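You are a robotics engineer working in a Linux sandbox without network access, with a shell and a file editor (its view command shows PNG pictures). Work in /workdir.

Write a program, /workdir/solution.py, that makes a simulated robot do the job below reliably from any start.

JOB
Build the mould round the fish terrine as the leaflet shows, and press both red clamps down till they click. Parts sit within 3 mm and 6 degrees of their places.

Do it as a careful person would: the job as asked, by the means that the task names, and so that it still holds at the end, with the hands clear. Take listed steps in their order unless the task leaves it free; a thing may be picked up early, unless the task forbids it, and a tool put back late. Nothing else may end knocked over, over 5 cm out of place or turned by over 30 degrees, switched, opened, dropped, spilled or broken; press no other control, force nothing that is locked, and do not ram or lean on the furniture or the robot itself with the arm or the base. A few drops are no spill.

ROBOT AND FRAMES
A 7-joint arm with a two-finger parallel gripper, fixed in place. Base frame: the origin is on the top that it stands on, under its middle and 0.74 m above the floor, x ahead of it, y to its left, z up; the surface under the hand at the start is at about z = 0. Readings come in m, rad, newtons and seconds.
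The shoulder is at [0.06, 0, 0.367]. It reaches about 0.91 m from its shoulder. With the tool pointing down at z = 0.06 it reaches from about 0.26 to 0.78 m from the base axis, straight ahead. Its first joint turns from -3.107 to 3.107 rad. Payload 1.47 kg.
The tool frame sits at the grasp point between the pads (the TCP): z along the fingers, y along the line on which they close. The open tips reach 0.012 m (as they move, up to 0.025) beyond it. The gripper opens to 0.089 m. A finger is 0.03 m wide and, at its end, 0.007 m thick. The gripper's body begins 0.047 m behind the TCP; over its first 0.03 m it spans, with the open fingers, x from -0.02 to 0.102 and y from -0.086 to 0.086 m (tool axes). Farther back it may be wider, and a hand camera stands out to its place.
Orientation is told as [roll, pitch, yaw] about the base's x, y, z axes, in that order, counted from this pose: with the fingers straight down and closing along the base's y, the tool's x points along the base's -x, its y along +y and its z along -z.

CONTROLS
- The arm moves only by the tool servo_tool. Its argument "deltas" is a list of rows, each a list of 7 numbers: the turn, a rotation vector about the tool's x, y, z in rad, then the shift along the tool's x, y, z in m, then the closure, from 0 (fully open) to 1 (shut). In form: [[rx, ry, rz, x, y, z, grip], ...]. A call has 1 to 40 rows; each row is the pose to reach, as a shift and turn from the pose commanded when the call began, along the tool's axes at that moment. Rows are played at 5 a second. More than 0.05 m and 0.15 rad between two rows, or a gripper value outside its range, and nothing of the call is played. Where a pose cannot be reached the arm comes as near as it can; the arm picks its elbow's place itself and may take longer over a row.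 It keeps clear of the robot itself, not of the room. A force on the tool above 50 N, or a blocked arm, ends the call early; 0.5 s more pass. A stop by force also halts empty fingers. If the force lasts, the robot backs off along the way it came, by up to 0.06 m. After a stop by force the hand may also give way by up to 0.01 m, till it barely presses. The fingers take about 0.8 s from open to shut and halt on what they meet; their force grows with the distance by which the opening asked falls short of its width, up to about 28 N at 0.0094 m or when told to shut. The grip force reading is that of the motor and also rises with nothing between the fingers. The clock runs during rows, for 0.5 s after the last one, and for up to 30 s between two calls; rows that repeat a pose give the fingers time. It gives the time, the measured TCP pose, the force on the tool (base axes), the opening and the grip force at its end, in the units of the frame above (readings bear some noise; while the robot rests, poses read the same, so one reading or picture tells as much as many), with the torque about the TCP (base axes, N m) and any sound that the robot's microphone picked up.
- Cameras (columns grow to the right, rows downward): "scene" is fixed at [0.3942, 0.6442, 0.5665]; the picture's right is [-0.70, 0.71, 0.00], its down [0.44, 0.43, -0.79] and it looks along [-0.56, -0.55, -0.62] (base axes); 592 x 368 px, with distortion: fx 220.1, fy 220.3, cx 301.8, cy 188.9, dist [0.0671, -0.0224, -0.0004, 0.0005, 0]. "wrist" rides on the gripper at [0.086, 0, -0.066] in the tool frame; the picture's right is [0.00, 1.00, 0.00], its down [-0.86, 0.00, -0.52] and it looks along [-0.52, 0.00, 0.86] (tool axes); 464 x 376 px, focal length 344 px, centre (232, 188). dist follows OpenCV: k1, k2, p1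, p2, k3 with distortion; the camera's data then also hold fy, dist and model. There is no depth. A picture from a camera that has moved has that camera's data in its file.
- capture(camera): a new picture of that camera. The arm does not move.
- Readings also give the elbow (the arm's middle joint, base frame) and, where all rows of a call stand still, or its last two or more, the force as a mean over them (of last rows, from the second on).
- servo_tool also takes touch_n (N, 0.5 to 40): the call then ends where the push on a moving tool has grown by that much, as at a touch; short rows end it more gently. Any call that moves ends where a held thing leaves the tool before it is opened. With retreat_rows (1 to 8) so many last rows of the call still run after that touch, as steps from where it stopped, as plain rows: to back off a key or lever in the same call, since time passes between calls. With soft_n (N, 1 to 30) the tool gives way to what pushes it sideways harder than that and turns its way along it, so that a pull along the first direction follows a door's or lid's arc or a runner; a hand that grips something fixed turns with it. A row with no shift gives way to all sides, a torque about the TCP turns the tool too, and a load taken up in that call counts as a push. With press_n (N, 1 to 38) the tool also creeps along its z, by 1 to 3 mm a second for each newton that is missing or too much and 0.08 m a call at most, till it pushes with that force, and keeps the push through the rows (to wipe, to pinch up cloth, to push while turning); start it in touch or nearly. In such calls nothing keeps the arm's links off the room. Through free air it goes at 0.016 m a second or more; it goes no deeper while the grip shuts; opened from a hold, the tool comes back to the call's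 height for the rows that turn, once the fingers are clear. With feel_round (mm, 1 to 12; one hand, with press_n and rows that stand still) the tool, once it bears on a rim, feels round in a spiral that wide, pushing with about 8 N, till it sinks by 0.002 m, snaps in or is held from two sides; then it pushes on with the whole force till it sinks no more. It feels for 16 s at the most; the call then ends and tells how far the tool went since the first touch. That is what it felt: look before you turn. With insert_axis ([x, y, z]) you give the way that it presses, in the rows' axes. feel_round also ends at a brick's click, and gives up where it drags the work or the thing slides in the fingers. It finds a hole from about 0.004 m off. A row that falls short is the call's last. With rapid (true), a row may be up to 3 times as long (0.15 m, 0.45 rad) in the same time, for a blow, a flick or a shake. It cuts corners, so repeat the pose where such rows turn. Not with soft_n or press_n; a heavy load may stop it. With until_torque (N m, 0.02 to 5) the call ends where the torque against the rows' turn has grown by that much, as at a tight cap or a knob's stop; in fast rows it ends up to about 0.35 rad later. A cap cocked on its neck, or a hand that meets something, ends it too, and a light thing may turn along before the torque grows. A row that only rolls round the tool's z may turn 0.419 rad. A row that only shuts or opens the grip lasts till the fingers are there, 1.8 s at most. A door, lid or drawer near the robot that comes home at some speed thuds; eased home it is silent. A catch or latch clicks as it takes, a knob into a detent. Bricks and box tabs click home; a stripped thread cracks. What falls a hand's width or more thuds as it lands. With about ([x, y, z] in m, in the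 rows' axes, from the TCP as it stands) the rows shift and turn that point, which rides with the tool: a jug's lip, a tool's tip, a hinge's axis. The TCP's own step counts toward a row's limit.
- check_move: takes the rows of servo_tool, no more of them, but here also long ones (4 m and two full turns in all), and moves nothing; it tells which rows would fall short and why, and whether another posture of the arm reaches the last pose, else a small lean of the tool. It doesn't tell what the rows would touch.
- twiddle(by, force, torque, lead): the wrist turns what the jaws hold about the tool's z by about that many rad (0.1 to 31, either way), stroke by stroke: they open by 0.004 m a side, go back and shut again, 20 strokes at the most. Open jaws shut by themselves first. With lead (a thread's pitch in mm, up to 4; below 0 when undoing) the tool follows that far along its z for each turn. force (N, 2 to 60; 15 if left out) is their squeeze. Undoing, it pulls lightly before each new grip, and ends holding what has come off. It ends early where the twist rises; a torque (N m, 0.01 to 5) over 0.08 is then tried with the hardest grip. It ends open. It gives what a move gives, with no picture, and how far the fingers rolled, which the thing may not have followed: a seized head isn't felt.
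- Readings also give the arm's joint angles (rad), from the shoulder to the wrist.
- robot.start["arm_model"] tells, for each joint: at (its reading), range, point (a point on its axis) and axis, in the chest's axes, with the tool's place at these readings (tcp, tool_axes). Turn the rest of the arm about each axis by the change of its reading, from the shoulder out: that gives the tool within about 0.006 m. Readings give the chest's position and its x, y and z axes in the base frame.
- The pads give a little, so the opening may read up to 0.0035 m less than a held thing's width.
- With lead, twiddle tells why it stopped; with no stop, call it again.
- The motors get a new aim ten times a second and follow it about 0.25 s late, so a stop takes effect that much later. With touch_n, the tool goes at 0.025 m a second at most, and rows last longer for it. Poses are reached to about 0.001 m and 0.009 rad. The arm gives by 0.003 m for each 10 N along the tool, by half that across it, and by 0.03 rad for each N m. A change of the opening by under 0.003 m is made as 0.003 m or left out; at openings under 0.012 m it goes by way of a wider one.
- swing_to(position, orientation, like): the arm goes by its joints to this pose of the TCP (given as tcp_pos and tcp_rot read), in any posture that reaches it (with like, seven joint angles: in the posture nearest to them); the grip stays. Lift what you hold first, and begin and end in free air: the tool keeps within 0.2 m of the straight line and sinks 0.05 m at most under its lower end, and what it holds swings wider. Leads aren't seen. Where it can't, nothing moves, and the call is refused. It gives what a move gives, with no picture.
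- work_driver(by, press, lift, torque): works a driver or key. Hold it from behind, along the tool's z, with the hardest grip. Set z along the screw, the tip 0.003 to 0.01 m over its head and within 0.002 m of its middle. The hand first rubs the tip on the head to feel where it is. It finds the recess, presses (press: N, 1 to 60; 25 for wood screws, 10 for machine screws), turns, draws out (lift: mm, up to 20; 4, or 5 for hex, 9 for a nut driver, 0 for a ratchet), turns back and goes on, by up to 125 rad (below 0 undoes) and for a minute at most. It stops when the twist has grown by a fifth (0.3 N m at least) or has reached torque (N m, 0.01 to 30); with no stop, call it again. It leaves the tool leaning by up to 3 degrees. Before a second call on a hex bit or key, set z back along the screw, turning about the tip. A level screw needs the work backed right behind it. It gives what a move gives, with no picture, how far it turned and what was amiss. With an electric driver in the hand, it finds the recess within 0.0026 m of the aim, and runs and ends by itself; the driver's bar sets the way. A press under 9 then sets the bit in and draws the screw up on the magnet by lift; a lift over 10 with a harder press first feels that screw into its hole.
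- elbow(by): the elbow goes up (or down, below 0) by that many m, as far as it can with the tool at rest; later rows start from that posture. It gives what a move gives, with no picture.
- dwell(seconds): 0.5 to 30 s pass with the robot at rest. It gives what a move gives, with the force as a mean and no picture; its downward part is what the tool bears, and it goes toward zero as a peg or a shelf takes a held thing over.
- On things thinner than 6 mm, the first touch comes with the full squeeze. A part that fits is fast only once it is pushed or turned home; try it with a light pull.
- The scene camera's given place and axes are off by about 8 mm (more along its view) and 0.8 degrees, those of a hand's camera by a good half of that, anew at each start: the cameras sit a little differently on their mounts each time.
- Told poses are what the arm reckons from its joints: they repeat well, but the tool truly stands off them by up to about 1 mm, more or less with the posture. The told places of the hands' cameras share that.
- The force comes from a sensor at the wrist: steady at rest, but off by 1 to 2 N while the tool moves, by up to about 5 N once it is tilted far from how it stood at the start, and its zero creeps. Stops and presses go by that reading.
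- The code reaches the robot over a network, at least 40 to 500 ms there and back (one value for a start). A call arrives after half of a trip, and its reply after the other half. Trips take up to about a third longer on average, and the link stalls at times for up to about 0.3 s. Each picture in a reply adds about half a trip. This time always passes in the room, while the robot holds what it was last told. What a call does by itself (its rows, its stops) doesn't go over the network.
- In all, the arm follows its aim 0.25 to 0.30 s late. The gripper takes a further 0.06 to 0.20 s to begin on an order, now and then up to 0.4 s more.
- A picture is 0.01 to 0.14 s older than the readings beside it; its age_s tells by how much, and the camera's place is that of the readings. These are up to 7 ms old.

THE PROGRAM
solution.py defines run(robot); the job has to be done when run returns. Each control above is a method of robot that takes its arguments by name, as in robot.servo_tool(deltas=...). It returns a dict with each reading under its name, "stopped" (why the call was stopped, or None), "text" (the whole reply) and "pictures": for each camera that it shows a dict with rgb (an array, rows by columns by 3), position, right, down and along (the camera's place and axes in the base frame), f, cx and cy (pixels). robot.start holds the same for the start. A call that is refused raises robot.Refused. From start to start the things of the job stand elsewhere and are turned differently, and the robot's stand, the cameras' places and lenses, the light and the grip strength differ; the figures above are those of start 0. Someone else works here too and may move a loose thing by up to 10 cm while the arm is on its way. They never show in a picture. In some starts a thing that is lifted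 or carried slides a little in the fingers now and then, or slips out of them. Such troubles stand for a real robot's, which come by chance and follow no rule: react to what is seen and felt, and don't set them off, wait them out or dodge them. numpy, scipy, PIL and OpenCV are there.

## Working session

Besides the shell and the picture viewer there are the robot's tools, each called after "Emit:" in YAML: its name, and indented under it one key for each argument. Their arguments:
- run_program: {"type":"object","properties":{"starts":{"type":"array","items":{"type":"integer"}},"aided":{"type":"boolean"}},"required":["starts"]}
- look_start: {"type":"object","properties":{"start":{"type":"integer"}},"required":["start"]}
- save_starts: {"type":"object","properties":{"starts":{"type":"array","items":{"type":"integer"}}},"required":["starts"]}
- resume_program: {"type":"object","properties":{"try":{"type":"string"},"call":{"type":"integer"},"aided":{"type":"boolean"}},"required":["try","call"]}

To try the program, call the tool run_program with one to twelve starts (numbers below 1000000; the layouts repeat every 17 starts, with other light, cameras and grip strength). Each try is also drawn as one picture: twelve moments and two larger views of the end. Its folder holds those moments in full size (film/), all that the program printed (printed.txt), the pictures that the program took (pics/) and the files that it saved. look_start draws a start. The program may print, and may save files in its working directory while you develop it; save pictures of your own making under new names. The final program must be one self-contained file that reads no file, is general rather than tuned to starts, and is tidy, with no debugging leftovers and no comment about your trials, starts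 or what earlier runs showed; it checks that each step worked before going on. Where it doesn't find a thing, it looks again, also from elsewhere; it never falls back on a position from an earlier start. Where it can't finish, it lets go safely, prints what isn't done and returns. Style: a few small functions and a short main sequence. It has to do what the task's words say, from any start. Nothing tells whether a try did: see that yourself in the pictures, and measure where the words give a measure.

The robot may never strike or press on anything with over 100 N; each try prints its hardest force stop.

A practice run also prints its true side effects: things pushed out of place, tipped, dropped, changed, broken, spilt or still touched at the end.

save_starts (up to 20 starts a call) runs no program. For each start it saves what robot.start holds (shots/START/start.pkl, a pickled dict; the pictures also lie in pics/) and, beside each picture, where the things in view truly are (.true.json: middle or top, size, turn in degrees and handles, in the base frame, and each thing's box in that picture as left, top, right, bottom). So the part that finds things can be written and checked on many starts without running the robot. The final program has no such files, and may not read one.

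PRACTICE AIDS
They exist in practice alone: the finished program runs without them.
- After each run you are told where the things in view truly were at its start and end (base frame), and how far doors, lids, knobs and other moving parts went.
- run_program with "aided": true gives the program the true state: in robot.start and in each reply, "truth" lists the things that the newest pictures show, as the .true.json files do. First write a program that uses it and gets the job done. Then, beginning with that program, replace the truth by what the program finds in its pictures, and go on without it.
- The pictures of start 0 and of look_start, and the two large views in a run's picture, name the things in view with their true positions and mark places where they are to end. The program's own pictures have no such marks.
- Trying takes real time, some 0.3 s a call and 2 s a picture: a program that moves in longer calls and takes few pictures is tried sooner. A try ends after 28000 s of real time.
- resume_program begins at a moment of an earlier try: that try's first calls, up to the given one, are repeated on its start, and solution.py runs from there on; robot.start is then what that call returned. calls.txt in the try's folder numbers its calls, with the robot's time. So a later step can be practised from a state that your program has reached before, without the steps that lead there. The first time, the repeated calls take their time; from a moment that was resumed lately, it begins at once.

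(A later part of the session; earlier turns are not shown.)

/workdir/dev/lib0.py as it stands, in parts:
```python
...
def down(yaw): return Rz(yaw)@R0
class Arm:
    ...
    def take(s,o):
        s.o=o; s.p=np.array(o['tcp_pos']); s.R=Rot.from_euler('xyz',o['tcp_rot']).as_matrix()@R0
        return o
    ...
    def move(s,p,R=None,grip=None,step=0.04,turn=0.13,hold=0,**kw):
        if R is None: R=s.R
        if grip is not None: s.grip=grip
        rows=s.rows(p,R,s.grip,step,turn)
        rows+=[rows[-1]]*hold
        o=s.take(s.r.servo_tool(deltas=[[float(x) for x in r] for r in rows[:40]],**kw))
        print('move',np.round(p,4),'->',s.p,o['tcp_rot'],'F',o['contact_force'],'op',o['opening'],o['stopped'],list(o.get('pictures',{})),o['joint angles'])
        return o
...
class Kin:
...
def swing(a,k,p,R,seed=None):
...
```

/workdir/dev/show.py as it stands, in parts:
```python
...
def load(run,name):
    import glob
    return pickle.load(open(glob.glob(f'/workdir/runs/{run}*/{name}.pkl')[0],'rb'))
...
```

Emit:
run_program:
  starts: [3]
  aided: true

```text
start 3: the program ran to its end; ended at 30 s after 21 calls; force stops 0; side effects: none; picture: runs/010_start3/film.png
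truly, at the start (base frame, m): mould base middle [0.213, 0.364, 0.016], turned 157.0 degrees; long side plate middle [0.259, 0.627, 0.037], turned -101.0 degrees; end plate middle [0.199, 0.697, 0.037], turned -101.0 degrees; long side plate middle [0.33, 0.613, 0.037], turned -101.0 degrees; end plate middle [0.178, 0.583, 0.037], turned -101.0 degrees; fish terrine middle [0.172, 0.107, 0.029], turned -89.0 degrees; pressing board middle [0.248, 0.108, 0.022], turned -89.0 degrees; bridge clamp middle [0.309, 0.109, 0.051], turned 1.0 degrees; bridge clamp middle [0.361, 0.109, 0.051], turned 1.0 degrees
truly, at the end (base frame, m): mould base middle [0.213, 0.364, 0.016], turned 157.0 degrees; long side plate middle [0.259, 0.627, 0.037], turned -101.0 degrees; end plate middle [0.199, 0.697, 0.037], turned -101.0 degrees; long side plate middle [0.33, 0.613, 0.037], turned -101.0 degrees; end plate middle [0.178, 0.583, 0.037], turned -101.0 degrees; fish terrine middle [0.175, 0.108, 0.029], turned -90.0 degrees; pressing board middle [0.248, 0.108, 0.022], turned -89.0 degrees; bridge clamp middle [0.309, 0.109, 0.051], turned 1.0 degrees; bridge clamp middle [0.361, 0.109, 0.051], turned 1.0 degrees; terrine tray middle [0.26, 0.108, 0.009], turned -89.0 degrees; terrine mould leaflet middle [0.527, 0.288, 0.133], turned -90.0 degrees
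, -0.271, -0.003, 2.889, 0.206, 0.902, -1.311] None 2.5
move [0.172 0.107 0.085] -> [0.1721 0.1067 0.0849] [-0.396, 0.0, -1.546] F [0.1, -0.1, 0.4] op 0.0096 None [] [0.55, -0.086, 0.044, 3.039, 0.407, 0.565, -1.389]
move [0.172 0.107 0.06 ] -> [0.1722 0.1069 0.0809] [-0.396, 0.0, -1.546] F [-0.1, -0.1, 1.5] op 0.0096 stopped in row 4: the force on the tool changed by as much as was asked; the commanded pose now lies on the row's line, as far along as the tool got [] [0.555, -0.058, 0.044, 3.035, 0.424, 0.543, -1.403]
F [-0.2  0.1  1. ]
DRAG [0.1832, 0.1074, 0.0791] [-1.1  0.1  1.8] None [0.538, -0.023, 0.03, 3.002, 0.4, 0.543, -1.41] [('fish ', [0.172, 0.108, 0.029], -89.0, 0), ('press', [0.248, 0.108, 0.022], -89.0, 0)]
DRAG [0.1944, 0.1069, 0.0769] [-0.7 -0.6  2.1] None [0.522, 0.014, 0.016, 2.969, 0.377, 0.543, -1.419] [('fish ', [0.172, 0.108, 0.029], -89.0, 0), ('press', [0.248, 0.108, 0.022], -89.0, 0)]
DRAG [0.2053, 0.1068, 0.075] [-1.   0.2  1.9] None [0.508, 0.045, 0.003, 2.936, 0.36, 0.545, -1.428] [('fish ', [0.172, 0.108, 0.029], -89.0, 0), ('press', [0.248, 0.108, 0.022], -89.0, 0)]
DRAG [0.2167, 0.1076, 0.074] [-0.6 -0.7  3.4] None [0.496, 0.073, -0.009, 2.901, 0.34, 0.553, -1.433] [('fish ', [0.175, 0.108, 0.029], -90.0, 0), ('press', [0.248, 0.108, 0.022], -89.0, 0)]
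move [0.2167 0.1076 0.084 ] -> [0.2158 0.107  0.0836] [-0.394, 0.002, -1.547] F [0.1, -0.2, 0.4] op 0.0096 None [] [0.494, 0.017, -0.014, 2.913, 0.312, 0.59, -1.407]
[('fish ', [0.175, 0.108, 0.029], -90.0, 0), ('press', [0.248, 0.108, 0.022], -89.0, 0)]
move [0.175 0.108 0.095] -> [0.1765 0.1088 0.0947] [-0.246, -0.003, -1.557] F [2.9, 0.7, -1.2] op 0.0662 None [] [0.597, -0.258, 0.089, 3.143, 0.379, 0.482, -1.26]
move [0.175 0.108 0.08 ] -> [0.1762 0.109  0.0914] [-0.225, -0.005, -1.559] F [3.3, -0.4, 1.5] op 0.067 None [] [0.613, -0.248, 0.099, 3.157, 0.394, 0.438, -1.251]
27.0 [0.0399, -0.0081, 0.664]
move [0.175 0.108 0.07 ] -> [0.1762 0.109  0.0914] [-0.225, -0.005, -1.559] F [3.3, -0.5, 1.5] op 0.067 None [] [0.613, -0.248, 0.099, 3.157, 0.394, 0.438, -1.251]
28.1 [0.0399, -0.0081, 0.664]
move [0.175 0.108 0.06 ] -> [0.1762 0.109  0.0914] [-0.225, -0.005, -1.559] F [3.3, -0.5, 1.4] op 0.067 None [] [0.613, -0.248, 0.099, 3.157, 0.394, 0.438, -1.251]
29.1 [0.0399, -0.0081, 0.664]
move [0.175 0.108 0.052] -> [0.1762 0.109  0.0914] [-0.225, -0.005, -1.559] F [3.3, -0.4, 1.4] op 0.067 None [] [0.613, -0.248, 0.099, 3.157, 0.394, 0.438, -1.253]
30.3 [0.0399, -0.0081, 0.664]
```

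```bash
cd /workdir && cat dev/lib0.py > solution.py; cat >> solution.py <<'E'
import re
def ext(w): return np.interp(w,[0,.018,.036,.053,.071,.089],[.0245,.0253,.0244,.0221,.0183,.0123])
def run(robot):
    a=Arm(robot);k=Kin(robot.start)
    def tr():
        return [(t['name'][:5],t['centre'],t['yaw'],t['tilt']) for t in robot.capture(camera='wrist')['truth'] if t['name'] in('fish terrine','pressing board')]
    def chk(poses):
        rows=[]
        for p,R in poses: rows+=a.rows(p,R,a.grip,10,10)
        t=robot.check_move(deltas=[[float(v) for v in r] for r in rows])['text']
        if 'every row' in t: return 0,'Y'
        m='b' if 'body' in t else 'j' if 'joint' in t else '?'
        return float(re.search(r'short by ([0-9.]+)',t).group(1)),(m.upper() if 'another' in t else m)
    T=[t for t in robot.start['truth'] if t['name']=='fish terrine'][0]
    c=np.array(T['centre'])*[1,1,0];y=np.radians(T['yaw'])
    ux=np.array([np.cos(y),np.sin(y),0]);uy=np.array([-np.sin(y),np.cos(y),0])
    def tilt(t): return Rot.from_rotvec(-ux*t).as_matrix()@down(y)
    def tcp(tip,t,w):
        R=tilt(t); return tip+R[:,1]*w/2-R[:,2]*ext(w)
    swing(a,k,c+uy*.07+[0,0,.15],tilt(.4))
    for w in (.066,.075,.089):
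        a.move(a.p,grip=1-w/.089,hold=3)
        for t in (.3,.4,.5,.6,.7):
            out=[]
            for z in(.056,.05,.044):
                tip=c-uy*.04+[0,0,z]
                s,m=chk([(tcp(tip+uy*.07,t,w),tilt(t)),(tcp(tip,t,w),tilt(t))])
                out.append('z%.3f: %.4f%s'%(z,-.04+s,m))
            print('HOOK',w,t,out)
    w=.08;t=.4
    a.move(a.p,grip=1-w/.089,hold=3)
    a.move(tcp(c-uy*.012+[0,0,.075],t,w),tilt(t),hold=2)
    a.move(tcp(c-uy*.012+[0,0,.058],t,w),tilt(t),hold=2)
    f0=np.array(robot.dwell(seconds=.5)['contact_force'])
    a.move(a.p-[0,0,.015],step=.002,touch_n=3)
    print('F',np.array(robot.dwell(seconds=.5)['contact_force'])-f0)
    for i in range(4):
        d=a.R.T@uy*.006
        o=a.take(robot.servo_tool(deltas=[[0,0,0,0,0,0,a.grip]]*5+[[0,0,0,*map(float,d*j/5),a.grip] for j in range(1,6)],press_n=5,insert_axis=[float(v) for v in a.R.T@[0,0,-1]]))
        print('DRAG',o['tcp_pos'],np.array(robot.dwell(seconds=.5)['contact_force'])-f0,o['opening'],o['stopped'],tr())
    a.move(a.p+[0.005,0,.01]);t=tr();print(t)
E
```

```text
(no output)
```

Emit:
run_program:
  starts: [3]
  aided: true

```text
start 3: the program ran to its end; ended at 53 s after 69 calls; force stops 0; side effects: tm lid is still touched; tm bridge0 is still touched; picture: runs/011_start3/film.png
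truly, at the start (base frame, m): mould base middle [0.213, 0.364, 0.016], turned 157.0 degrees; long side plate middle [0.259, 0.627, 0.037], turned -101.0 degrees; end plate middle [0.199, 0.697, 0.037], turned -101.0 degrees; long side plate middle [0.33, 0.613, 0.037], turned -101.0 degrees; end plate middle [0.178, 0.583, 0.037], turned -101.0 degrees; fish terrine middle [0.172, 0.107, 0.029], turned -89.0 degrees; pressing board middle [0.248, 0.108, 0.022], turned -89.0 degrees; bridge clamp middle [0.309, 0.109, 0.051], turned 1.0 degrees; bridge clamp middle [0.361, 0.109, 0.051], turned 1.0 degrees
truly, at the end (base frame, m): mould base middle [0.213, 0.364, 0.016], turned 157.0 degrees; long side plate middle [0.259, 0.627, 0.037], turned -101.0 degrees; end plate middle [0.199, 0.697, 0.037], turned -101.0 degrees; long side plate middle [0.33, 0.613, 0.037], turned -101.0 degrees; end plate middle [0.178, 0.583, 0.037], turned -101.0 degrees; fish terrine middle [0.188, 0.107, 0.029], turned -90.0 degrees; pressing board middle [0.251, 0.107, 0.022], turned -88.0 degrees; bridge clamp middle [0.333, 0.109, 0.051], turned 1.0 degrees; bridge clamp middle [0.376, 0.109, 0.051], turned 1.0 degrees; terrine tray middle [0.276, 0.108, 0.009], turned -89.0 degrees; terrine mould leaflet middle [0.527, 0.288, 0.133], turned -90.0 degrees
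OK 0.075 0.4 ['z0.056: -0.0220b', 'z0.050: -0.0250b', 'z0.044: -0.0270b']
HOOK 0.075 0.5 ['z0.056: -0.0240b', 'z0.050: -0.0270b', 'z0.044: -0.0300b']
HOOK 0.075 0.6 ['z0.056: -0.0250b', 'z0.050: -0.0280b', 'z0.044: -0.0310b']
HOOK 0.075 0.7 ['z0.056: -0.0270b', 'z0.050: -0.0300b', 'z0.044: -0.0340b']
move [0.2421 0.108  0.1499] -> [0.2421 0.108  0.1499] [-0.398, 0.0, -1.555] F [0.0, -0.1, 0.4] op 0.0888 None [] [0.414, -0.209, -0.009, 2.829, 0.185, 0.901, -1.325]
HOOK 0.089 0.3 ['z0.056: -0.0210b', 'z0.050: -0.0240b', 'z0.044: -0.0240b']
HOOK 0.089 0.4 ['z0.056: -0.0220b', 'z0.050: -0.0250b', 'z0.044: -0.0270b']
HOOK 0.089 0.5 ['z0.056: -0.0240b', 'z0.050: -0.0270b', 'z0.044: -0.0300b']
HOOK 0.089 0.6 ['z0.056: -0.0250b', 'z0.050: -0.0280b', 'z0.044: -0.0310b']
HOOK 0.089 0.7 ['z0.056: -0.0270b', 'z0.050: -0.0300b', 'z0.044: -0.0340b']
move [0.2421 0.108  0.1499] -> [0.2422 0.108  0.1498] [-0.398, 0.0, -1.555] F [0.3, -0.1, 0.3] op 0.0799 None [] [0.414, -0.209, -0.009, 2.829, 0.185, 0.901, -1.325]
move [0.2028 0.1075 0.0735] -> [0.2025 0.1074 0.0742] [-0.393, -0.002, -1.555] F [0.1, -0.8, 1.8] op 0.0799 None [] [0.483, 0.04, 0.038, 2.946, 0.37, 0.532, -1.419]
move [0.2028 0.1075 0.0565] -> [0.2038 0.1085 0.0575] [-0.4, 0.0, -1.55] F [0.7, 0.8, 4.0] op 0.0818 None [] [0.482, 0.143, 0.052, 2.92, 0.422, 0.468, -1.47]
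move [0.2038 0.1085 0.0425] -> [0.2038 0.1087 0.0541] [-0.398, 0.0, -1.55] F [1.0, -0.8, 3.9] op 0.0821 stopped in row 4: the force on the tool changed by as much as was asked; the commanded pose now lies on the row's line, as far along as the tool got [] [0.48, 0.161, 0.061, 2.916, 0.435, 0.45, -1.478]
F [ 0.4 -1.4 -0.3]
DRAG [0.2076, 0.1081, 0.0533] [-2.7 -0.5  0.2] 0.0821 None [('fish ', [0.172, 0.107, 0.029], -89.0, 0), ('press', [0.23, 0.108, 0.022], -88.0, 0)]
DRAG [0.2125, 0.1081, 0.0528] [-4.4 -1.1  1.8] 0.0821 None [('fish ', [0.173, 0.107, 0.029], -90.0, 0), ('press', [0.234, 0.108, 0.022], -88.0, 0)]
DRAG [0.2188, 0.1078, 0.0533] [-5.2 -0.9  2.8] 0.081 None [('fish ', [0.177, 0.107, 0.029], -90.0, 0), ('press', [0.239, 0.107, 0.022], -88.0, 0)]
DRAG [0.224, 0.1083, 0.054] [-5.5 -1.3  2.3] 0.081 None [('fish ', [0.182, 0.108, 0.029], -90.0, 0), ('press', [0.244, 0.108, 0.022], -88.0, 0)]
move [0.229  0.1083 0.064 ] -> [0.2297 0.1076 0.063 ] [-0.41, 0.0, -1.548] F [-2.5, 0.4, 1.2] op 0.0803 None [] [0.459, 0.161, 0.003, 2.843, 0.335, 0.538, -1.454]
[('fish ', [0.188, 0.107, 0.029], -90.0, 0), ('press', [0.251, 0.107, 0.022], -88.0, 0)]
```

```bash
cd /workdir && grep HOOK runs/011*/printed.txt | cut -c1-200
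```

```text
HOOK 0.066 0.3 ['z0.056: -0.0210b', 'z0.050: -0.0240b', 'z0.044: -0.0220b']
HOOK 0.066 0.4 ['z0.056: -0.0220b', 'z0.050: -0.0250b', 'z0.044: -0.0270b']
HOOK 0.066 0.5 ['z0.056: -0.0240b', 'z0.050: -0.0270b', 'z0.044: -0.0300b']
HOOK 0.066 0.6 ['z0.056: -0.0250b', 'z0.050: -0.0280b', 'z0.044: -0.0310b']
HOOK 0.066 0.7 ['z0.056: -0.0270b', 'z0.050: -0.0300b', 'z0.044: -0.0340b']
HOOK 0.075 0.3 ['z0.056: -0.0210b', 'z0.050: -0.0240b', 'z0.044: -0.0220b']
HOOK 0.075 0.4 ['z0.056: -0.0220b', 'z0.050: -0.0250b', 'z0.044: -0.0270b']
HOOK 0.075 0.5 ['z0.056: -0.0240b', 'z0.050: -0.0270b', 'z0.044: -0.0300b']
HOOK 0.075 0.6 ['z0.056: -0.0250b', 'z0.050: -0.0280b', 'z0.044: -0.0310b']
HOOK 0.075 0.7 ['z0.056: -0.0270b', 'z0.050: -0.0300b', 'z0.044: -0.0340b']
HOOK 0.089 0.3 ['z0.056: -0.0210b', 'z0.050: -0.0240b', 'z0.044: -0.0240b']
HOOK 0.089 0.4 ['z0.056: -0.0220b', 'z0.050: -0.0250b', 'z0.044: -0.0270b']
HOOK 0.089 0.5 ['z0.056: -0.0240b', 'z0.050: -0.0270b', 'z0.044: -0.0300b']
HOOK 0.089 0.6 ['z0.056: -0.0250b', 'z0.050: -0.0280b', 'z0.044: -0.0310b']
HOOK 0.089 0.7 ['z0.056: -0.0270b', 'z0.050: -0.0300b', 'z0.044: -0.0340b']
```

```bash
cd /workdir && cat > dev/p1_arm.py <<'E'
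"""Builds the terrine mould: terrine, long plates, end plates, pressing board, clamps."""
from itertools import product

import cv2
import numpy as np
from scipy.spatial.transform import Rotation


class Trouble(Exception):
    """A step did not work."""


# ---------------------------------------------------------------- poses (4 x 4)

def shift(x=0.0, y=0.0, z=0.0):
    pose = np.eye(4)
    pose[:3, 3] = x, y, z
    return pose


def turn(x=0.0, y=0.0, z=0.0):
    pose = np.eye(4)
    pose[:3, :3] = Rotation.from_rotvec([x, y, z]).as_matrix()
    return pose


def nudge(six):
    return shift(*six[:3]) @ turn(*six[3:])


def offset(a, b):
    """Shift and rotation vector from pose a to pose b, along a's axes."""
    step = inv(a) @ b
    return np.r_[step[:3, 3], Rotation.from_matrix(step[:3, :3]).as_rotvec()]


def apply(pose, points):
    return points @ pose[:3, :3].T + pose[:3, 3]


def heading(pose):
    return np.arctan2(pose[1, 0], pose[0, 0])


inv, norm = np.linalg.inv, np.linalg.norm
DOWN = turn(y=np.pi)                                    # fingers straight down
CAMERA_TILT = 0.542                                     # hand camera's axis from the tool's
CAMERA = shift(0.086, 0, -0.066) @ turn(y=-CAMERA_TILT) @ turn(z=np.pi / 2)
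FULL_OPENING = 0.089


def tip_reach(opening):
    """How far the finger tips stand beyond the TCP."""
    return np.interp(opening, [0, 0.018, 0.036, 0.053, 0.071, 0.089],
                     [0.0245, 0.0253, 0.0244, 0.0221, 0.0183, 0.0123])


# ---------------------------------------------------------------- the arm

class Kinematics:
    """The arm's model, to choose postures clear of the joints' ends with the elbow up."""

    def __init__(self, start):
        model, chest = start["arm_model"], np.array(start["chest position"])
        self.at, self.range = np.array(model["at"]), np.array(model["range"])
        self.axes = model["axis"] / norm(model["axis"], axis=1, keepdims=True)
        self.points = np.vstack([model["point"], model["tcp"]]) + chest
        self.tool = np.array(model["tool_axes"]).T
        self.shoulder = self.points[0]

    def forward(self, q):
        """Joint points (the TCP last), joint axes and tool axes for rows of joint angles."""
        rot = np.tile(np.eye(3), (len(q), 1, 1))
        points, axes = [np.tile(self.shoulder, (len(q), 1))], []
        for j, axis in enumerate(self.axes):
            axes.append(rot @ axis)
            rot = rot @ Rotation.from_rotvec(np.outer(q[:, j] - self.at[j], axis)).as_matrix()
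            points.append(points[-1] + rot @ (self.points[j + 1] - self.points[j]))
        return np.stack(points, 1), np.stack(axes, 1), rot @ self.tool

    def follow(self, q, pose, rounds):
        """Moves rows of joint angles to the pose by least joint motion; also gives their miss."""
        for _ in range(rounds):
            points, axes, rot = self.forward(q)
            twist = Rotation.from_matrix(pose[:3, :3] @ rot.transpose(0, 2, 1)).as_rotvec()
            miss = np.c_[pose[:3, 3] - points[:, 7], 0.3 * twist]
            jac = np.concatenate([np.cross(axes, points[:, 7:] - points[:, :7]), 0.3 * axes], 2)
            gram = jac.transpose(0, 2, 1) @ jac + 2e-5 * np.eye(6)
            step = (jac @ np.linalg.solve(gram, miss[..., None]))[..., 0]
            q = q + step / np.maximum(1, 2 * abs(step).max(1, keepdims=True))
        return q, norm(miss, axis=1)

    def strain(self, q):
        """Grows as joints near their ends and as the elbow stands out behind or sideways."""
        room = np.minimum(q - self.range[:, 0], self.range[:, 1] - q)
        room[:, 3] = np.minimum(2.5 * room[:, 3], q[:, 3] - 0.45)
        points = self.forward(q)[0] - self.shoulder
        ahead = points[:, 7, :2] / norm(points[:, 7, :2], axis=1, keepdims=True)
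        elbow = points[:, 3, :2]
        astray = norm(elbow - ahead * np.maximum(0, (elbow * ahead).sum(1))[:, None], axis=1)
        return ((np.maximum(0, 0.5 - room) / 0.35) ** 4).sum(1) + (astray / 0.12) ** 4 + astray

    def plan(self, path, near):
        """The best joint angles to begin a path of poses with, and what the path costs."""
        bearing = np.arctan2(*(path[-1][:2, 3] - self.shoulder[:2])[::-1])
        q = np.array([[bearing - a, 0.2, a, 2.2, b, c, d] for a, (b, c), d in product(
            (0, -0.4, 0.4, -0.9, 0.9), ((0, 0.7), (-1.2, 0.3), (1.2, 0.3), (-1.2, -0.2), (1.2, -0.2)),
            (-2, 0, 2))])
        q, worst = self.follow(q, path[-1], 20)
        q[:, 6] = (q[:, 6] + np.pi) % (2 * np.pi) - np.pi
        cost, travel = self.strain(q), 0
        for a, b in zip(path[::-1], path[-2::-1]):
            for part in (0.25, 0.5, 0.75, 1):
                before, (q, miss) = q, self.follow(q, a @ nudge(part * offset(a, b)), 4)
                cost, worst = np.maximum(cost, self.strain(q)), np.maximum(worst, miss)
                travel = travel + abs(q - before).max(1)
        cost += 1e3 * (worst > 0.001) + 0.3 * travel + 0.1 * abs(q[:, 4]) + 0.02 * abs(q - near).sum(1)
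        return q[cost.argmin()], cost.min()


class Arm:
    """Moves the tool and keeps track of the pose last commanded."""

    def __init__(self, robot):
        self.robot, self.model = robot, Kinematics(robot.start)
        self.opening, self.heard = FULL_OPENING, ""
        self.note(robot.start)
        self.aim = self.pose

    def note(self, reply):
        self.reply = reply
        rot = np.eye(4)
        rot[:3, :3] = Rotation.from_euler("xyz", reply["tcp_rot"]).as_matrix()
        self.pose = shift(*reply["tcp_pos"]) @ rot @ DOWN
        self.joints = np.array(reply["joint angles"])
        self.heard += reply["text"]
        return reply

    def row(self, pose):
        six = offset(self.aim, pose)
        return [*map(float, six[3:]), *map(float, six[:3]), float(1 - self.opening / FULL_OPENING)]

    def move(self, pose, speed=0.1, **options):
        """Goes straight to the pose; False if something ended the move early."""
        six = offset(self.aim, pose)
        count = int(np.clip(5 * max(norm(six[:3]) / speed, norm(six[3:]) / 0.4) + 1, 1, 38))
        rows = [self.row(self.aim @ nudge(six * k / count)) for k in range(1, count + 1)]
        stopped = self.note(self.robot.servo_tool(deltas=rows + rows[-1:], **options))["stopped"]
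        self.aim = self.pose if stopped or "soft_n" in options or "press_n" in options else pose
        return not stopped

    def swing(self, pose, joints=None):
        """Goes by the joints, through free air."""
        if joints is None:
            joints = self.model.plan([pose], self.joints)[0]
        angles = Rotation.from_matrix((pose @ DOWN)[:3, :3]).as_euler("xyz")
        reply = self.note(self.robot.swing_to(position=pose[:3, 3].tolist(), orientation=angles.tolist(),
                                              like=joints.tolist()))
        self.aim = self.pose if reply["stopped"] else pose
        if reply["stopped"]:
            raise Trouble(reply["stopped"])

    def reaches(self, pose):
        """Whether the robot's own body leaves room for the hand at this pose."""
        text = self.robot.check_move(deltas=[self.row(pose)])["text"]
        return "fall short" not in text or "another posture" in text

    def jaws(self, opening):
        self.opening = opening
        return self.note(self.robot.servo_tool(deltas=[self.row(self.aim)] * 4))["opening"]

    def force(self):
        return np.array(self.note(self.robot.dwell(seconds=0.5))["contact_force"])

E
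cat > dev/k3.py <<'E'
from p1_arm import *
import pickle,time,json
np.set_printoptions(precision=2,suppress=True,linewidth=160)
st=pickle.load(open('../shots/3/start.pkl','rb'));k=Kinematics(st)
print(CAMERA[:3,:3].T)
t=time.time()
for c,y in (((.212,.107),-89),((.222,-.081),-135),((.23,-.09),-135),((.124,-.194),-135),((.19,-.19),-133),((.05,-.225),180)):
  print(c)
  for flip in (0,np.pi):
    out=[]
    for l in (-.3,-.15,0,.15,.3):
        T=shift(*c,.05)@turn(z=np.radians(y))
        G=turn(z=flip)@turn(y=l)@DOWN
        path=[shift(z=.06)@T@turn(x=-.35)@G,shift(z=.008)@T@G,T@G]
        q,cost=k.plan(path,np.zeros(7));out.append(cost)
        if cost==min(out):b=q
    print('  ',np.array(out),b)
print(time.time()-t, (T@turn(x=-.35)@G)[:3,2])
E
cd dev; python3 k3.py
```

```text
[[ 0.    1.    0.  ]
 [-0.86  0.   -0.52]
 [-0.52  0.    0.86]]
(0.212, 0.107)
   [0.38 0.89 0.69 1.2  1.07] [ 0.79 -0.05 -0.14  2.85 -0.07  0.8  -0.93]
   [1.11 1.24 1.3  0.88 0.57] [ 1.62 -0.08 -0.99  2.85 -0.16  0.8   2.28]
(0.222, -0.081)
   [0.45 1.13 0.72 1.09 0.75] [ 0.04 -0.08 -0.39  2.88 -0.23  0.79 -0.99]
   [0.9  1.16 0.76 0.96 0.85] [ 0.02  0.47 -0.73  2.5  -2.62 -0.72 -1.96]
(0.23, -0.09)
   [0.42 0.73 0.72 1.05 0.77] [-0.03 -0.04 -0.34  2.84 -0.22  0.79 -1.02]
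   [0.65 1.   0.75 0.77 0.61] [ 0.52 -0.07 -0.9   2.84 -0.27  0.8   2.16]
(0.124, -0.194)
   [0.63 0.76 0.7  0.57 0.53] [-2.13 -0.    0.81  2.79  0.12  0.8  -2.16]
   [0.4  0.5  0.69 0.9  0.74] [-1.35 -0.    0.02  2.79  0.12  0.8   0.98]
(0.19, -0.19)
   [0.52 0.55 0.54 0.45 0.52] [-1.42  0.01  0.41  2.77  0.08  0.74 -1.87]
   [0.42 0.44 0.53 0.6  0.78] [-1.1   0.05  0.01  2.73  0.23  0.8   1.08]
(0.05, -0.225)
   [0.49 0.52 0.65 0.51 0.63] [-1.42  0.01 -0.01  2.78 -0.36  0.77 -1.17]
   [0.48 0.51 0.65 0.52 0.67] [-1.77  0.02 -0.01  2.77  0.32  0.78  1.14]
4.518754243850708 [-0.3   0.33 -0.9 ]
```

```bash
cd /workdir; ls; ls dev runs shots/0 shots/0/pics; cat dev/p1_arm.py
```

```text
dev
pics
runs
shots
solution.py
start0
tools_montage.py
v
dev:
fit0.py
k1.py
k2.py
k3.py
lib0.py
m1.py
m2.py
m3.py
p1_arm.py
show.py
x0.npy
x1.npy

runs:
002_start7
003_start0
004_start0
005_start3
005_start4
006_start1
007_start3
008_start4
009_start3
010_start3
011_start3

shots/0:
pics
start.pkl

shots/0/pics:
000_scene.json
000_scene.png
000_scene.true.json
000_wrist.json
000_wrist.png
000_wrist.true.json
"""Builds the terrine mould: terrine, long plates, end plates, pressing board, clamps."""
from itertools import product

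import cv2
import numpy as np
from scipy.spatial.transform import Rotation


class Trouble(Exception):
    """A step did not work."""


# ---------------------------------------------------------------- poses (4 x 4)

def shift(x=0.0, y=0.0, z=0.0):
    pose = np.eye(4)
    pose[:3, 3] = x, y, z
    return pose


def turn(x=0.0, y=0.0, z=0.0):
    pose = np.eye(4)
    pose[:3, :3] = Rotation.from_rotvec([x, y, z]).as_matrix()
    return pose


def nudge(six):
    return shift(*six[:3]) @ turn(*six[3:])


def offset(a, b):
    """Shift and rotation vector from pose a to pose b, along a's axes."""
    step = inv(a) @ b
    return np.r_[step[:3, 3], Rotation.from_matrix(step[:3, :3]).as_rotvec()]


def apply(pose, points):
    return points @ pose[:3, :3].T + pose[:3, 3]


def heading(pose):
    return np.arctan2(pose[1, 0], pose[0, 0])


inv, norm = np.linalg.inv, np.linalg.norm
DOWN = turn(y=np.pi)                                    # fingers straight down
CAMERA_TILT = 0.542                                     # hand camera's axis from the tool's
CAMERA = shift(0.086, 0, -0.066) @ turn(y=-CAMERA_TILT) @ turn(z=np.pi / 2)
FULL_OPENING = 0.089


def tip_reach(opening):
    """How far the finger tips stand beyond the TCP."""
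    return np.interp(opening, [0, 0.018, 0.036, 0.053, 0.071, 0.089],
                     [0.0245, 0.0253, 0.0244, 0.0221, 0.0183, 0.0123])


# ---------------------------------------------------------------- the arm

class Kinematics:
    """The arm's model, to choose postures clear of the joints' ends with the elbow up."""

    def __init__(self, start):
        model, chest = start["arm_model"], np.array(start["chest position"])
        self.at, self.range = np.array(model["at"]), np.array(model["range"])
        self.axes = model["axis"] / norm(model["axis"], axis=1, keepdims=True)
        self.points = np.vstack([model["point"], model["tcp"]]) + chest
        self.tool = np.array(model["tool_axes"]).T
        self.shoulder = self.points[0]

    def forward(self, q):
        """Joint points (the TCP last), joint axes and tool axes for rows of joint angles."""
        rot = np.tile(np.eye(3), (len(q), 1, 1))
        points, axes = [np.tile(self.shoulder, (len(q), 1))], []
        for j, axis in enumerate(self.axes):
            axes.append(rot @ axis)
            rot = rot @ Rotation.from_rotvec(np.outer(q[:, j] - self.at[j], axis)).as_matrix()
            points.append(points[-1] + rot @ (self.points[j + 1] - self.points[j]))
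        return np.stack(points, 1), np.stack(axes, 1), rot @ self.tool

    def follow(self, q, pose, rounds):
        """Moves rows of joint angles to the pose by least joint motion; also gives their miss."""
        for _ in range(rounds):
            points, axes, rot = self.forward(q)
            twist = Rotation.from_matrix(pose[:3, :3] @ rot.transpose(0, 2, 1)).as_rotvec()
            miss = np.c_[pose[:3, 3] - points[:, 7], 0.3 * twist]
            jac = np.concatenate([np.cross(axes, points[:, 7:] - points[:, :7]), 0.3 * axes], 2)
            gram = jac.transpose(0, 2, 1) @ jac + 2e-5 * np.eye(6)
            step = (jac @ np.linalg.solve(gram, miss[..., None]))[..., 0]
            q = q + step / np.maximum(1, 2 * abs(step).max(1, keepdims=True))
        return q, norm(miss, axis=1)

    def strain(self, q):
        """Grows as joints near their ends and as the elbow stands out behind or sideways."""
        room = np.minimum(q - self.range[:, 0], self.range[:, 1] - q)
        room[:, 3] = np.minimum(2.5 * room[:, 3], q[:, 3] - 0.45)
        points = self.forward(q)[0] - self.shoulder
        ahead = points[:, 7, :2] / norm(points[:, 7, :2], axis=1, keepdims=True)
        elbow = points[:, 3, :2]
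        astray = norm(elbow - ahead * np.maximum(0, (elbow * ahead).sum(1))[:, None], axis=1)
        return ((np.maximum(0, 0.5 - room) / 0.35) ** 4).sum(1) + (astray / 0.12) ** 4 + astray

    def plan(self, path, near):
        """The best joint angles to begin a path of poses with, and what the path costs."""
        bearing = np.arctan2(*(path[-1][:2, 3] - self.shoulder[:2])[::-1])
        q = np.array([[bearing - a, 0.2, a, 2.2, b, c, d] for a, (b, c), d in product(
            (0, -0.4, 0.4, -0.9, 0.9), ((0, 0.7), (-1.2, 0.3), (1.2, 0.3), (-1.2, -0.2), (1.2, -0.2)),
            (-2, 0, 2))])
        q, worst = self.follow(q, path[-1], 20)
        q[:, 6] = (q[:, 6] + np.pi) % (2 * np.pi) - np.pi
        cost, travel = self.strain(q), 0
        for a, b in zip(path[::-1], path[-2::-1]):
            for part in (0.25, 0.5, 0.75, 1):
                before, (q, miss) = q, self.follow(q, a @ nudge(part * offset(a, b)), 4)
                cost, worst = np.maximum(cost, self.strain(q)), np.maximum(worst, miss)
                travel = travel + abs(q - before).max(1)
        cost += 1e3 * (worst > 0.001) + 0.3 * travel + 0.1 * abs(q[:, 4]) + 0.02 * abs(q - near).sum(1)
        return q[cost.argmin()], cost.min()


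class Arm:
    """Moves the tool and keeps track of the pose last commanded."""

    def __init__(self, robot):
        self.robot, self.model = robot, Kinematics(robot.start)
        self.opening, self.heard = FULL_OPENING, ""
        self.note(robot.start)
        self.aim = self.pose

    def note(self, reply):
        self.reply = reply
        rot = np.eye(4)
        rot[:3, :3] = Rotation.from_euler("xyz", reply["tcp_rot"]).as_matrix()
        self.pose = shift(*reply["tcp_pos"]) @ rot @ DOWN
        self.joints = np.array(reply["joint angles"])
        self.heard += reply["text"]
        return reply

    def row(self, pose):
        six = offset(self.aim, pose)
        return [*map(float, six[3:]), *map(float, six[:3]), float(1 - self.opening / FULL_OPENING)]

    def move(self, pose, speed=0.1, **options):
        """Goes straight to the pose; False if something ended the move early."""
        six = offset(self.aim, pose)
        count = int(np.clip(5 * max(norm(six[:3]) / speed, norm(six[3:]) / 0.4) + 1, 1, 38))
        rows = [self.row(self.aim @ nudge(six * k / count)) for k in range(1, count + 1)]
        stopped = self.note(self.robot.servo_tool(deltas=rows + rows[-1:], **options))["stopped"]
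        self.aim = self.pose if stopped or "soft_n" in options or "press_n" in options else pose
        return not stopped

    def swing(self, pose, joints=None):
        """Goes by the joints, through free air."""
        if joints is None:
            joints = self.model.plan([pose], self.joints)[0]
        angles = Rotation.from_matrix((pose @ DOWN)[:3, :3]).as_euler("xyz")
        reply = self.note(self.robot.swing_to(position=pose[:3, 3].tolist(), orientation=angles.tolist(),
                                              like=joints.tolist()))
        self.aim = self.pose if reply["stopped"] else pose
        if reply["stopped"]:
            raise Trouble(reply["stopped"])

    def reaches(self, pose):
        """Whether the robot's own body leaves room for the hand at this pose."""
        text = self.robot.check_move(deltas=[self.row(pose)])["text"]
        return "fall short" not in text or "another posture" in text

    def jaws(self, opening):
        self.opening = opening
        return self.note(self.robot.servo_tool(deltas=[self.row(self.aim)] * 4))["opening"]

    def force(self):
        return np.array(self.note(self.robot.dwell(seconds=0.5))["contact_force"])
```

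```bash
cd /workdir; cat dev/fit0.py; cat dev/show.py; cat tools_montage.py; cat shots/0/pics/*scene.true.json | head -150
```

```text
import numpy as np,cv2,sys
sys.path.insert(0,'/workdir/dev')
from show import load,grid
from scipy.spatial.transform import Rotation as Rot
from scipy.optimize import least_squares
def cam(pic,d):
    R=np.column_stack([pic['right'],pic['down'],pic['along']]);u,_,v=np.linalg.svd(R);R=u@v
    return pic['position']+R@d[:3],R@Rot.from_rotvec(d[3:6]).as_matrix()
def proj(pic,d,P):
    p,R=cam(pic,d);q=(P-p)@R
    return q[...,:2]/q[...,2:]*pic['f']+np.array([pic['cx'],pic['cy']])-0.5
def place(x,y,a,P):
    return np.asarray(P)@Rot.from_euler('z',a).as_matrix().T+np.array([x,y,0])
def rect(hx,hy,z,n=20,cx=0,cy=0):
    t=np.linspace(-.92,.92,n);o=np.ones(n);P=[];T=[]
    for s in(-1,1):
        P+=[np.c_[t*hx,s*hy*o,z*o],np.c_[s*hx*o,t*hy,z*o]];T+=[np.tile([1,0,0],(n,1)),np.tile([0,1,0],(n,1))]
    return np.vstack(P)+[cx,cy,0],np.vstack(T)*1.
def circ(cx,cy,r,z,n=16):
    a=np.arange(n)*2*np.pi/n
    return np.c_[cx+r*np.cos(a),cy+r*np.sin(a),np.full(n,z)],np.c_[-np.sin(a),np.cos(a),0*a]
def find(img,uv,t,r):
    t=t/np.linalg.norm(t,axis=1)[:,None];n=np.c_[-t[:,1],t[:,0]]
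    s=np.arange(-r-1,r+1.01,.25)
    pr=0
    for k in(-1,0,1):
        g=(uv[:,None]+k*t[:,None]+s[None,:,None]*n[:,None]).astype(np.float32)
        pr=pr+cv2.remap(img,g[...,0],g[...,1],cv2.INTER_CUBIC,borderMode=cv2.BORDER_REPLICATE)/3
    G=np.linalg.norm(pr[:,4:]-pr[:,:-4],axis=2);s=s[2:-2]
    k=np.clip(np.argmax(G*np.exp(-.5*(s/r)**2),1),1,len(s)-2);i=np.arange(len(k))
    a,b,c=G[i,k-1],G[i,k],G[i,k+1]
    off=s[k]+.25*np.clip(.5*(a-c)/np.minimum(a-2*b+c,-1e-6),-1,1)
    ok=(b>12)&(uv[:,0]>3)&(uv[:,0]<460)&(uv[:,1]>3)&(uv[:,1]<372)&~((uv[:,1]>235)&(abs(uv[:,0]-232)>112))
    return uv+off[:,None]*n,n,ok
def fit(pics,model,x0,radii,free=None,prior=None):
    x=np.array(x0,float); free=np.arange(len(x)) if free is None else np.array(free)
    imgs=[p['rgb'].astype(np.float32) for p in pics]
    for r in radii:
        obs=[]
        for k,(p,im) in enumerate(zip(pics,imgs)):
            d,P,T=model(x,k);uv=proj(p,d,P);obs.append(find(im,uv,proj(p,d,P+1e-4*T)-uv,r))
        def res(z):
            y=x.copy();y[free]=z;out=[]
            for k,(p,(m,n,ok)) in enumerate(zip(pics,obs)):
                d,P,T=model(y,k);out.append(((proj(p,d,P)-m)*n).sum(1)[ok])
            return np.concatenate(out)
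        s=least_squares(res,x[free],loss='cauchy',f_scale=max(.4,r/6),x_scale=1e-3);x[free]=s.x
    print('med',np.median(abs(s.fun)),len(s.fun))
    return x
def ortho(pic,d,org,ex,ey,w,h,res):
    X,Y=np.meshgrid(np.arange(-w,w,res)+res/2,np.arange(h,-h,-res)-res/2)
    uv=proj(pic,d,np.array(org)+X[...,None]*ex+Y[...,None]*ey).astype(np.float32)
    return cv2.remap(pic['rgb'],uv[...,0],uv[...,1],cv2.INTER_CUBIC)
import sys,pickle,cv2,numpy as np
def load(run,name):
    import glob
    return pickle.load(open(glob.glob(f'/workdir/runs/{run}*/{name}.pkl')[0],'rb'))
def grid(ims,cols,out,scale=1):
    h=max(i.shape[0] for i in ims);w=max(i.shape[1] for i in ims)
    rows=(len(ims)+cols-1)//cols
    M=np.zeros((rows*h,cols*w,3),np.uint8)
    for k,i in enumerate(ims):
        M[(k//cols)*h:(k//cols)*h+i.shape[0],(k%cols)*w:(k%cols)*w+i.shape[1]]=i
    if scale!=1: M=cv2.resize(M,None,fx=scale,fy=scale,interpolation=cv2.INTER_AREA if scale<1 else cv2.INTER_CUBIC)
    cv2.imwrite(out,M[...,::-1])
if __name__=='__main__':
    run,cols,sc=sys.argv[1],int(sys.argv[2]),float(sys.argv[3])
    ims=[]
    for n in sys.argv[4:]:
        i=load(run,n)['pic']['rgb'].copy(); cv2.putText(i,n,(3,14),0,0.5,(255,255,0),1); ims.append(i)
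    grid(ims,cols,'/workdir/v/a.png',sc)
import cv2,numpy as np,sys
def montage(files,cols,out,scale=1.0):
    ims=[cv2.imread(f) for f in files]
    h=max(i.shape[0] for i in ims);w=max(i.shape[1] for i in ims)
    rows=(len(ims)+cols-1)//cols
    M=np.zeros((rows*h,cols*w,3),np.uint8)
    for k,i in enumerate(ims):
        M[(k//cols)*h:(k//cols)*h+i.shape[0],(k%cols)*w:(k%cols)*w+i.shape[1]]=i
    if scale!=1: M=cv2.resize(M,None,fx=scale,fy=scale,interpolation=cv2.INTER_AREA if scale<1 else cv2.INTER_CUBIC)
    cv2.imwrite(out,M)
if __name__=='__main__':
    montage(sys.argv[4:],int(sys.argv[2]),sys.argv[1],float(sys.argv[3]))
{"time_s": 0.0, "things": [{"name": "mould base", "centre": [0.338, -0.028, 0.016], "size": [0.22, 0.13, 0.032], "yaw": -141.0, "tilt": 0, "foot_top_z": [0.0, 0.032], "box": [130, 197, 207, 252]}, {"name": "long side plate", "centre": [0.549, 0.131, 0.037], "size": [0.194, 0.004, 0.066], "yaw": -135.0, "tilt": 0, "foot_top_z": [0.004, 0.07], "box": [55, 253, 133, 352]}, {"name": "end plate", "centre": [0.538, 0.223, 0.037], "size": [0.092, 0.004, 0.066], "yaw": -135.0, "tilt": 0, "foot_top_z": [0.004, 0.07], "box": [90, 295, 137, 355]}, {"name": "long side plate", "centre": [0.6, 0.08, 0.037], "size": [0.194, 0.004, 0.066], "yaw": -135.0, "tilt": 0, "foot_top_z": [0.004, 0.07], "box": [17, 254, 106, 353]}, {"name": "end plate", "centre": [0.457, 0.141, 0.037], "size": [0.092, 0.004, 0.066], "yaw": -135.0, "tilt": 0, "foot_top_z": [0.004, 0.07], "box": [128, 250, 161, 297]}, {"name": "fish terrine", "centre": [0.124, -0.194, 0.029], "size": [0.157, 0.053, 0.05], "yaw": -135.0, "tilt": 0, "foot_top_z": [0.004, 0.054], "box": [193, 156, 218, 186]}, {"name": "pressing board", "centre": [0.178, -0.248, 0.022], "size": [0.16, 0.055, 0.036], "yaw": -135.0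, "tilt": 0, "foot_top_z": [0.004, 0.04], "box": [176, 164, 202, 187]}, {"name": "bridge clamp", "centre": [0.221, -0.292, 0.051], "size": [0.014, 0.122, 0.093], "yaw": -45.0, "tilt": 3, "foot_top_z": [0.004, 0.097], "box": [161, 150, 181, 182]}, {"name": "bridge clamp", "centre": [0.258, -0.328, 0.051], "size": [0.014, 0.122, 0.093], "yaw": -45.0, "tilt": 3, "foot_top_z": [0.004, 0.097], "box": [146, 149, 169, 182]}, {"name": "terrine tray", "centre": [0.186, -0.257, 0.009], "size": [0.25, 0.27, 0.018], "yaw": -135.0, "tilt": 0, "foot_top_z": [0.0, 0.018], "box": [140, 158, 219, 195]}, {"name": "terrine mould leaflet", "centre": [0.549, -0.272, 0.133], "size": [0.42, 0.193, 0.265], "yaw": -135.0, "tilt": 0, "foot_top_z": [0.0, 0.265], "box": [-5, 119, 142, 277]}]}
```

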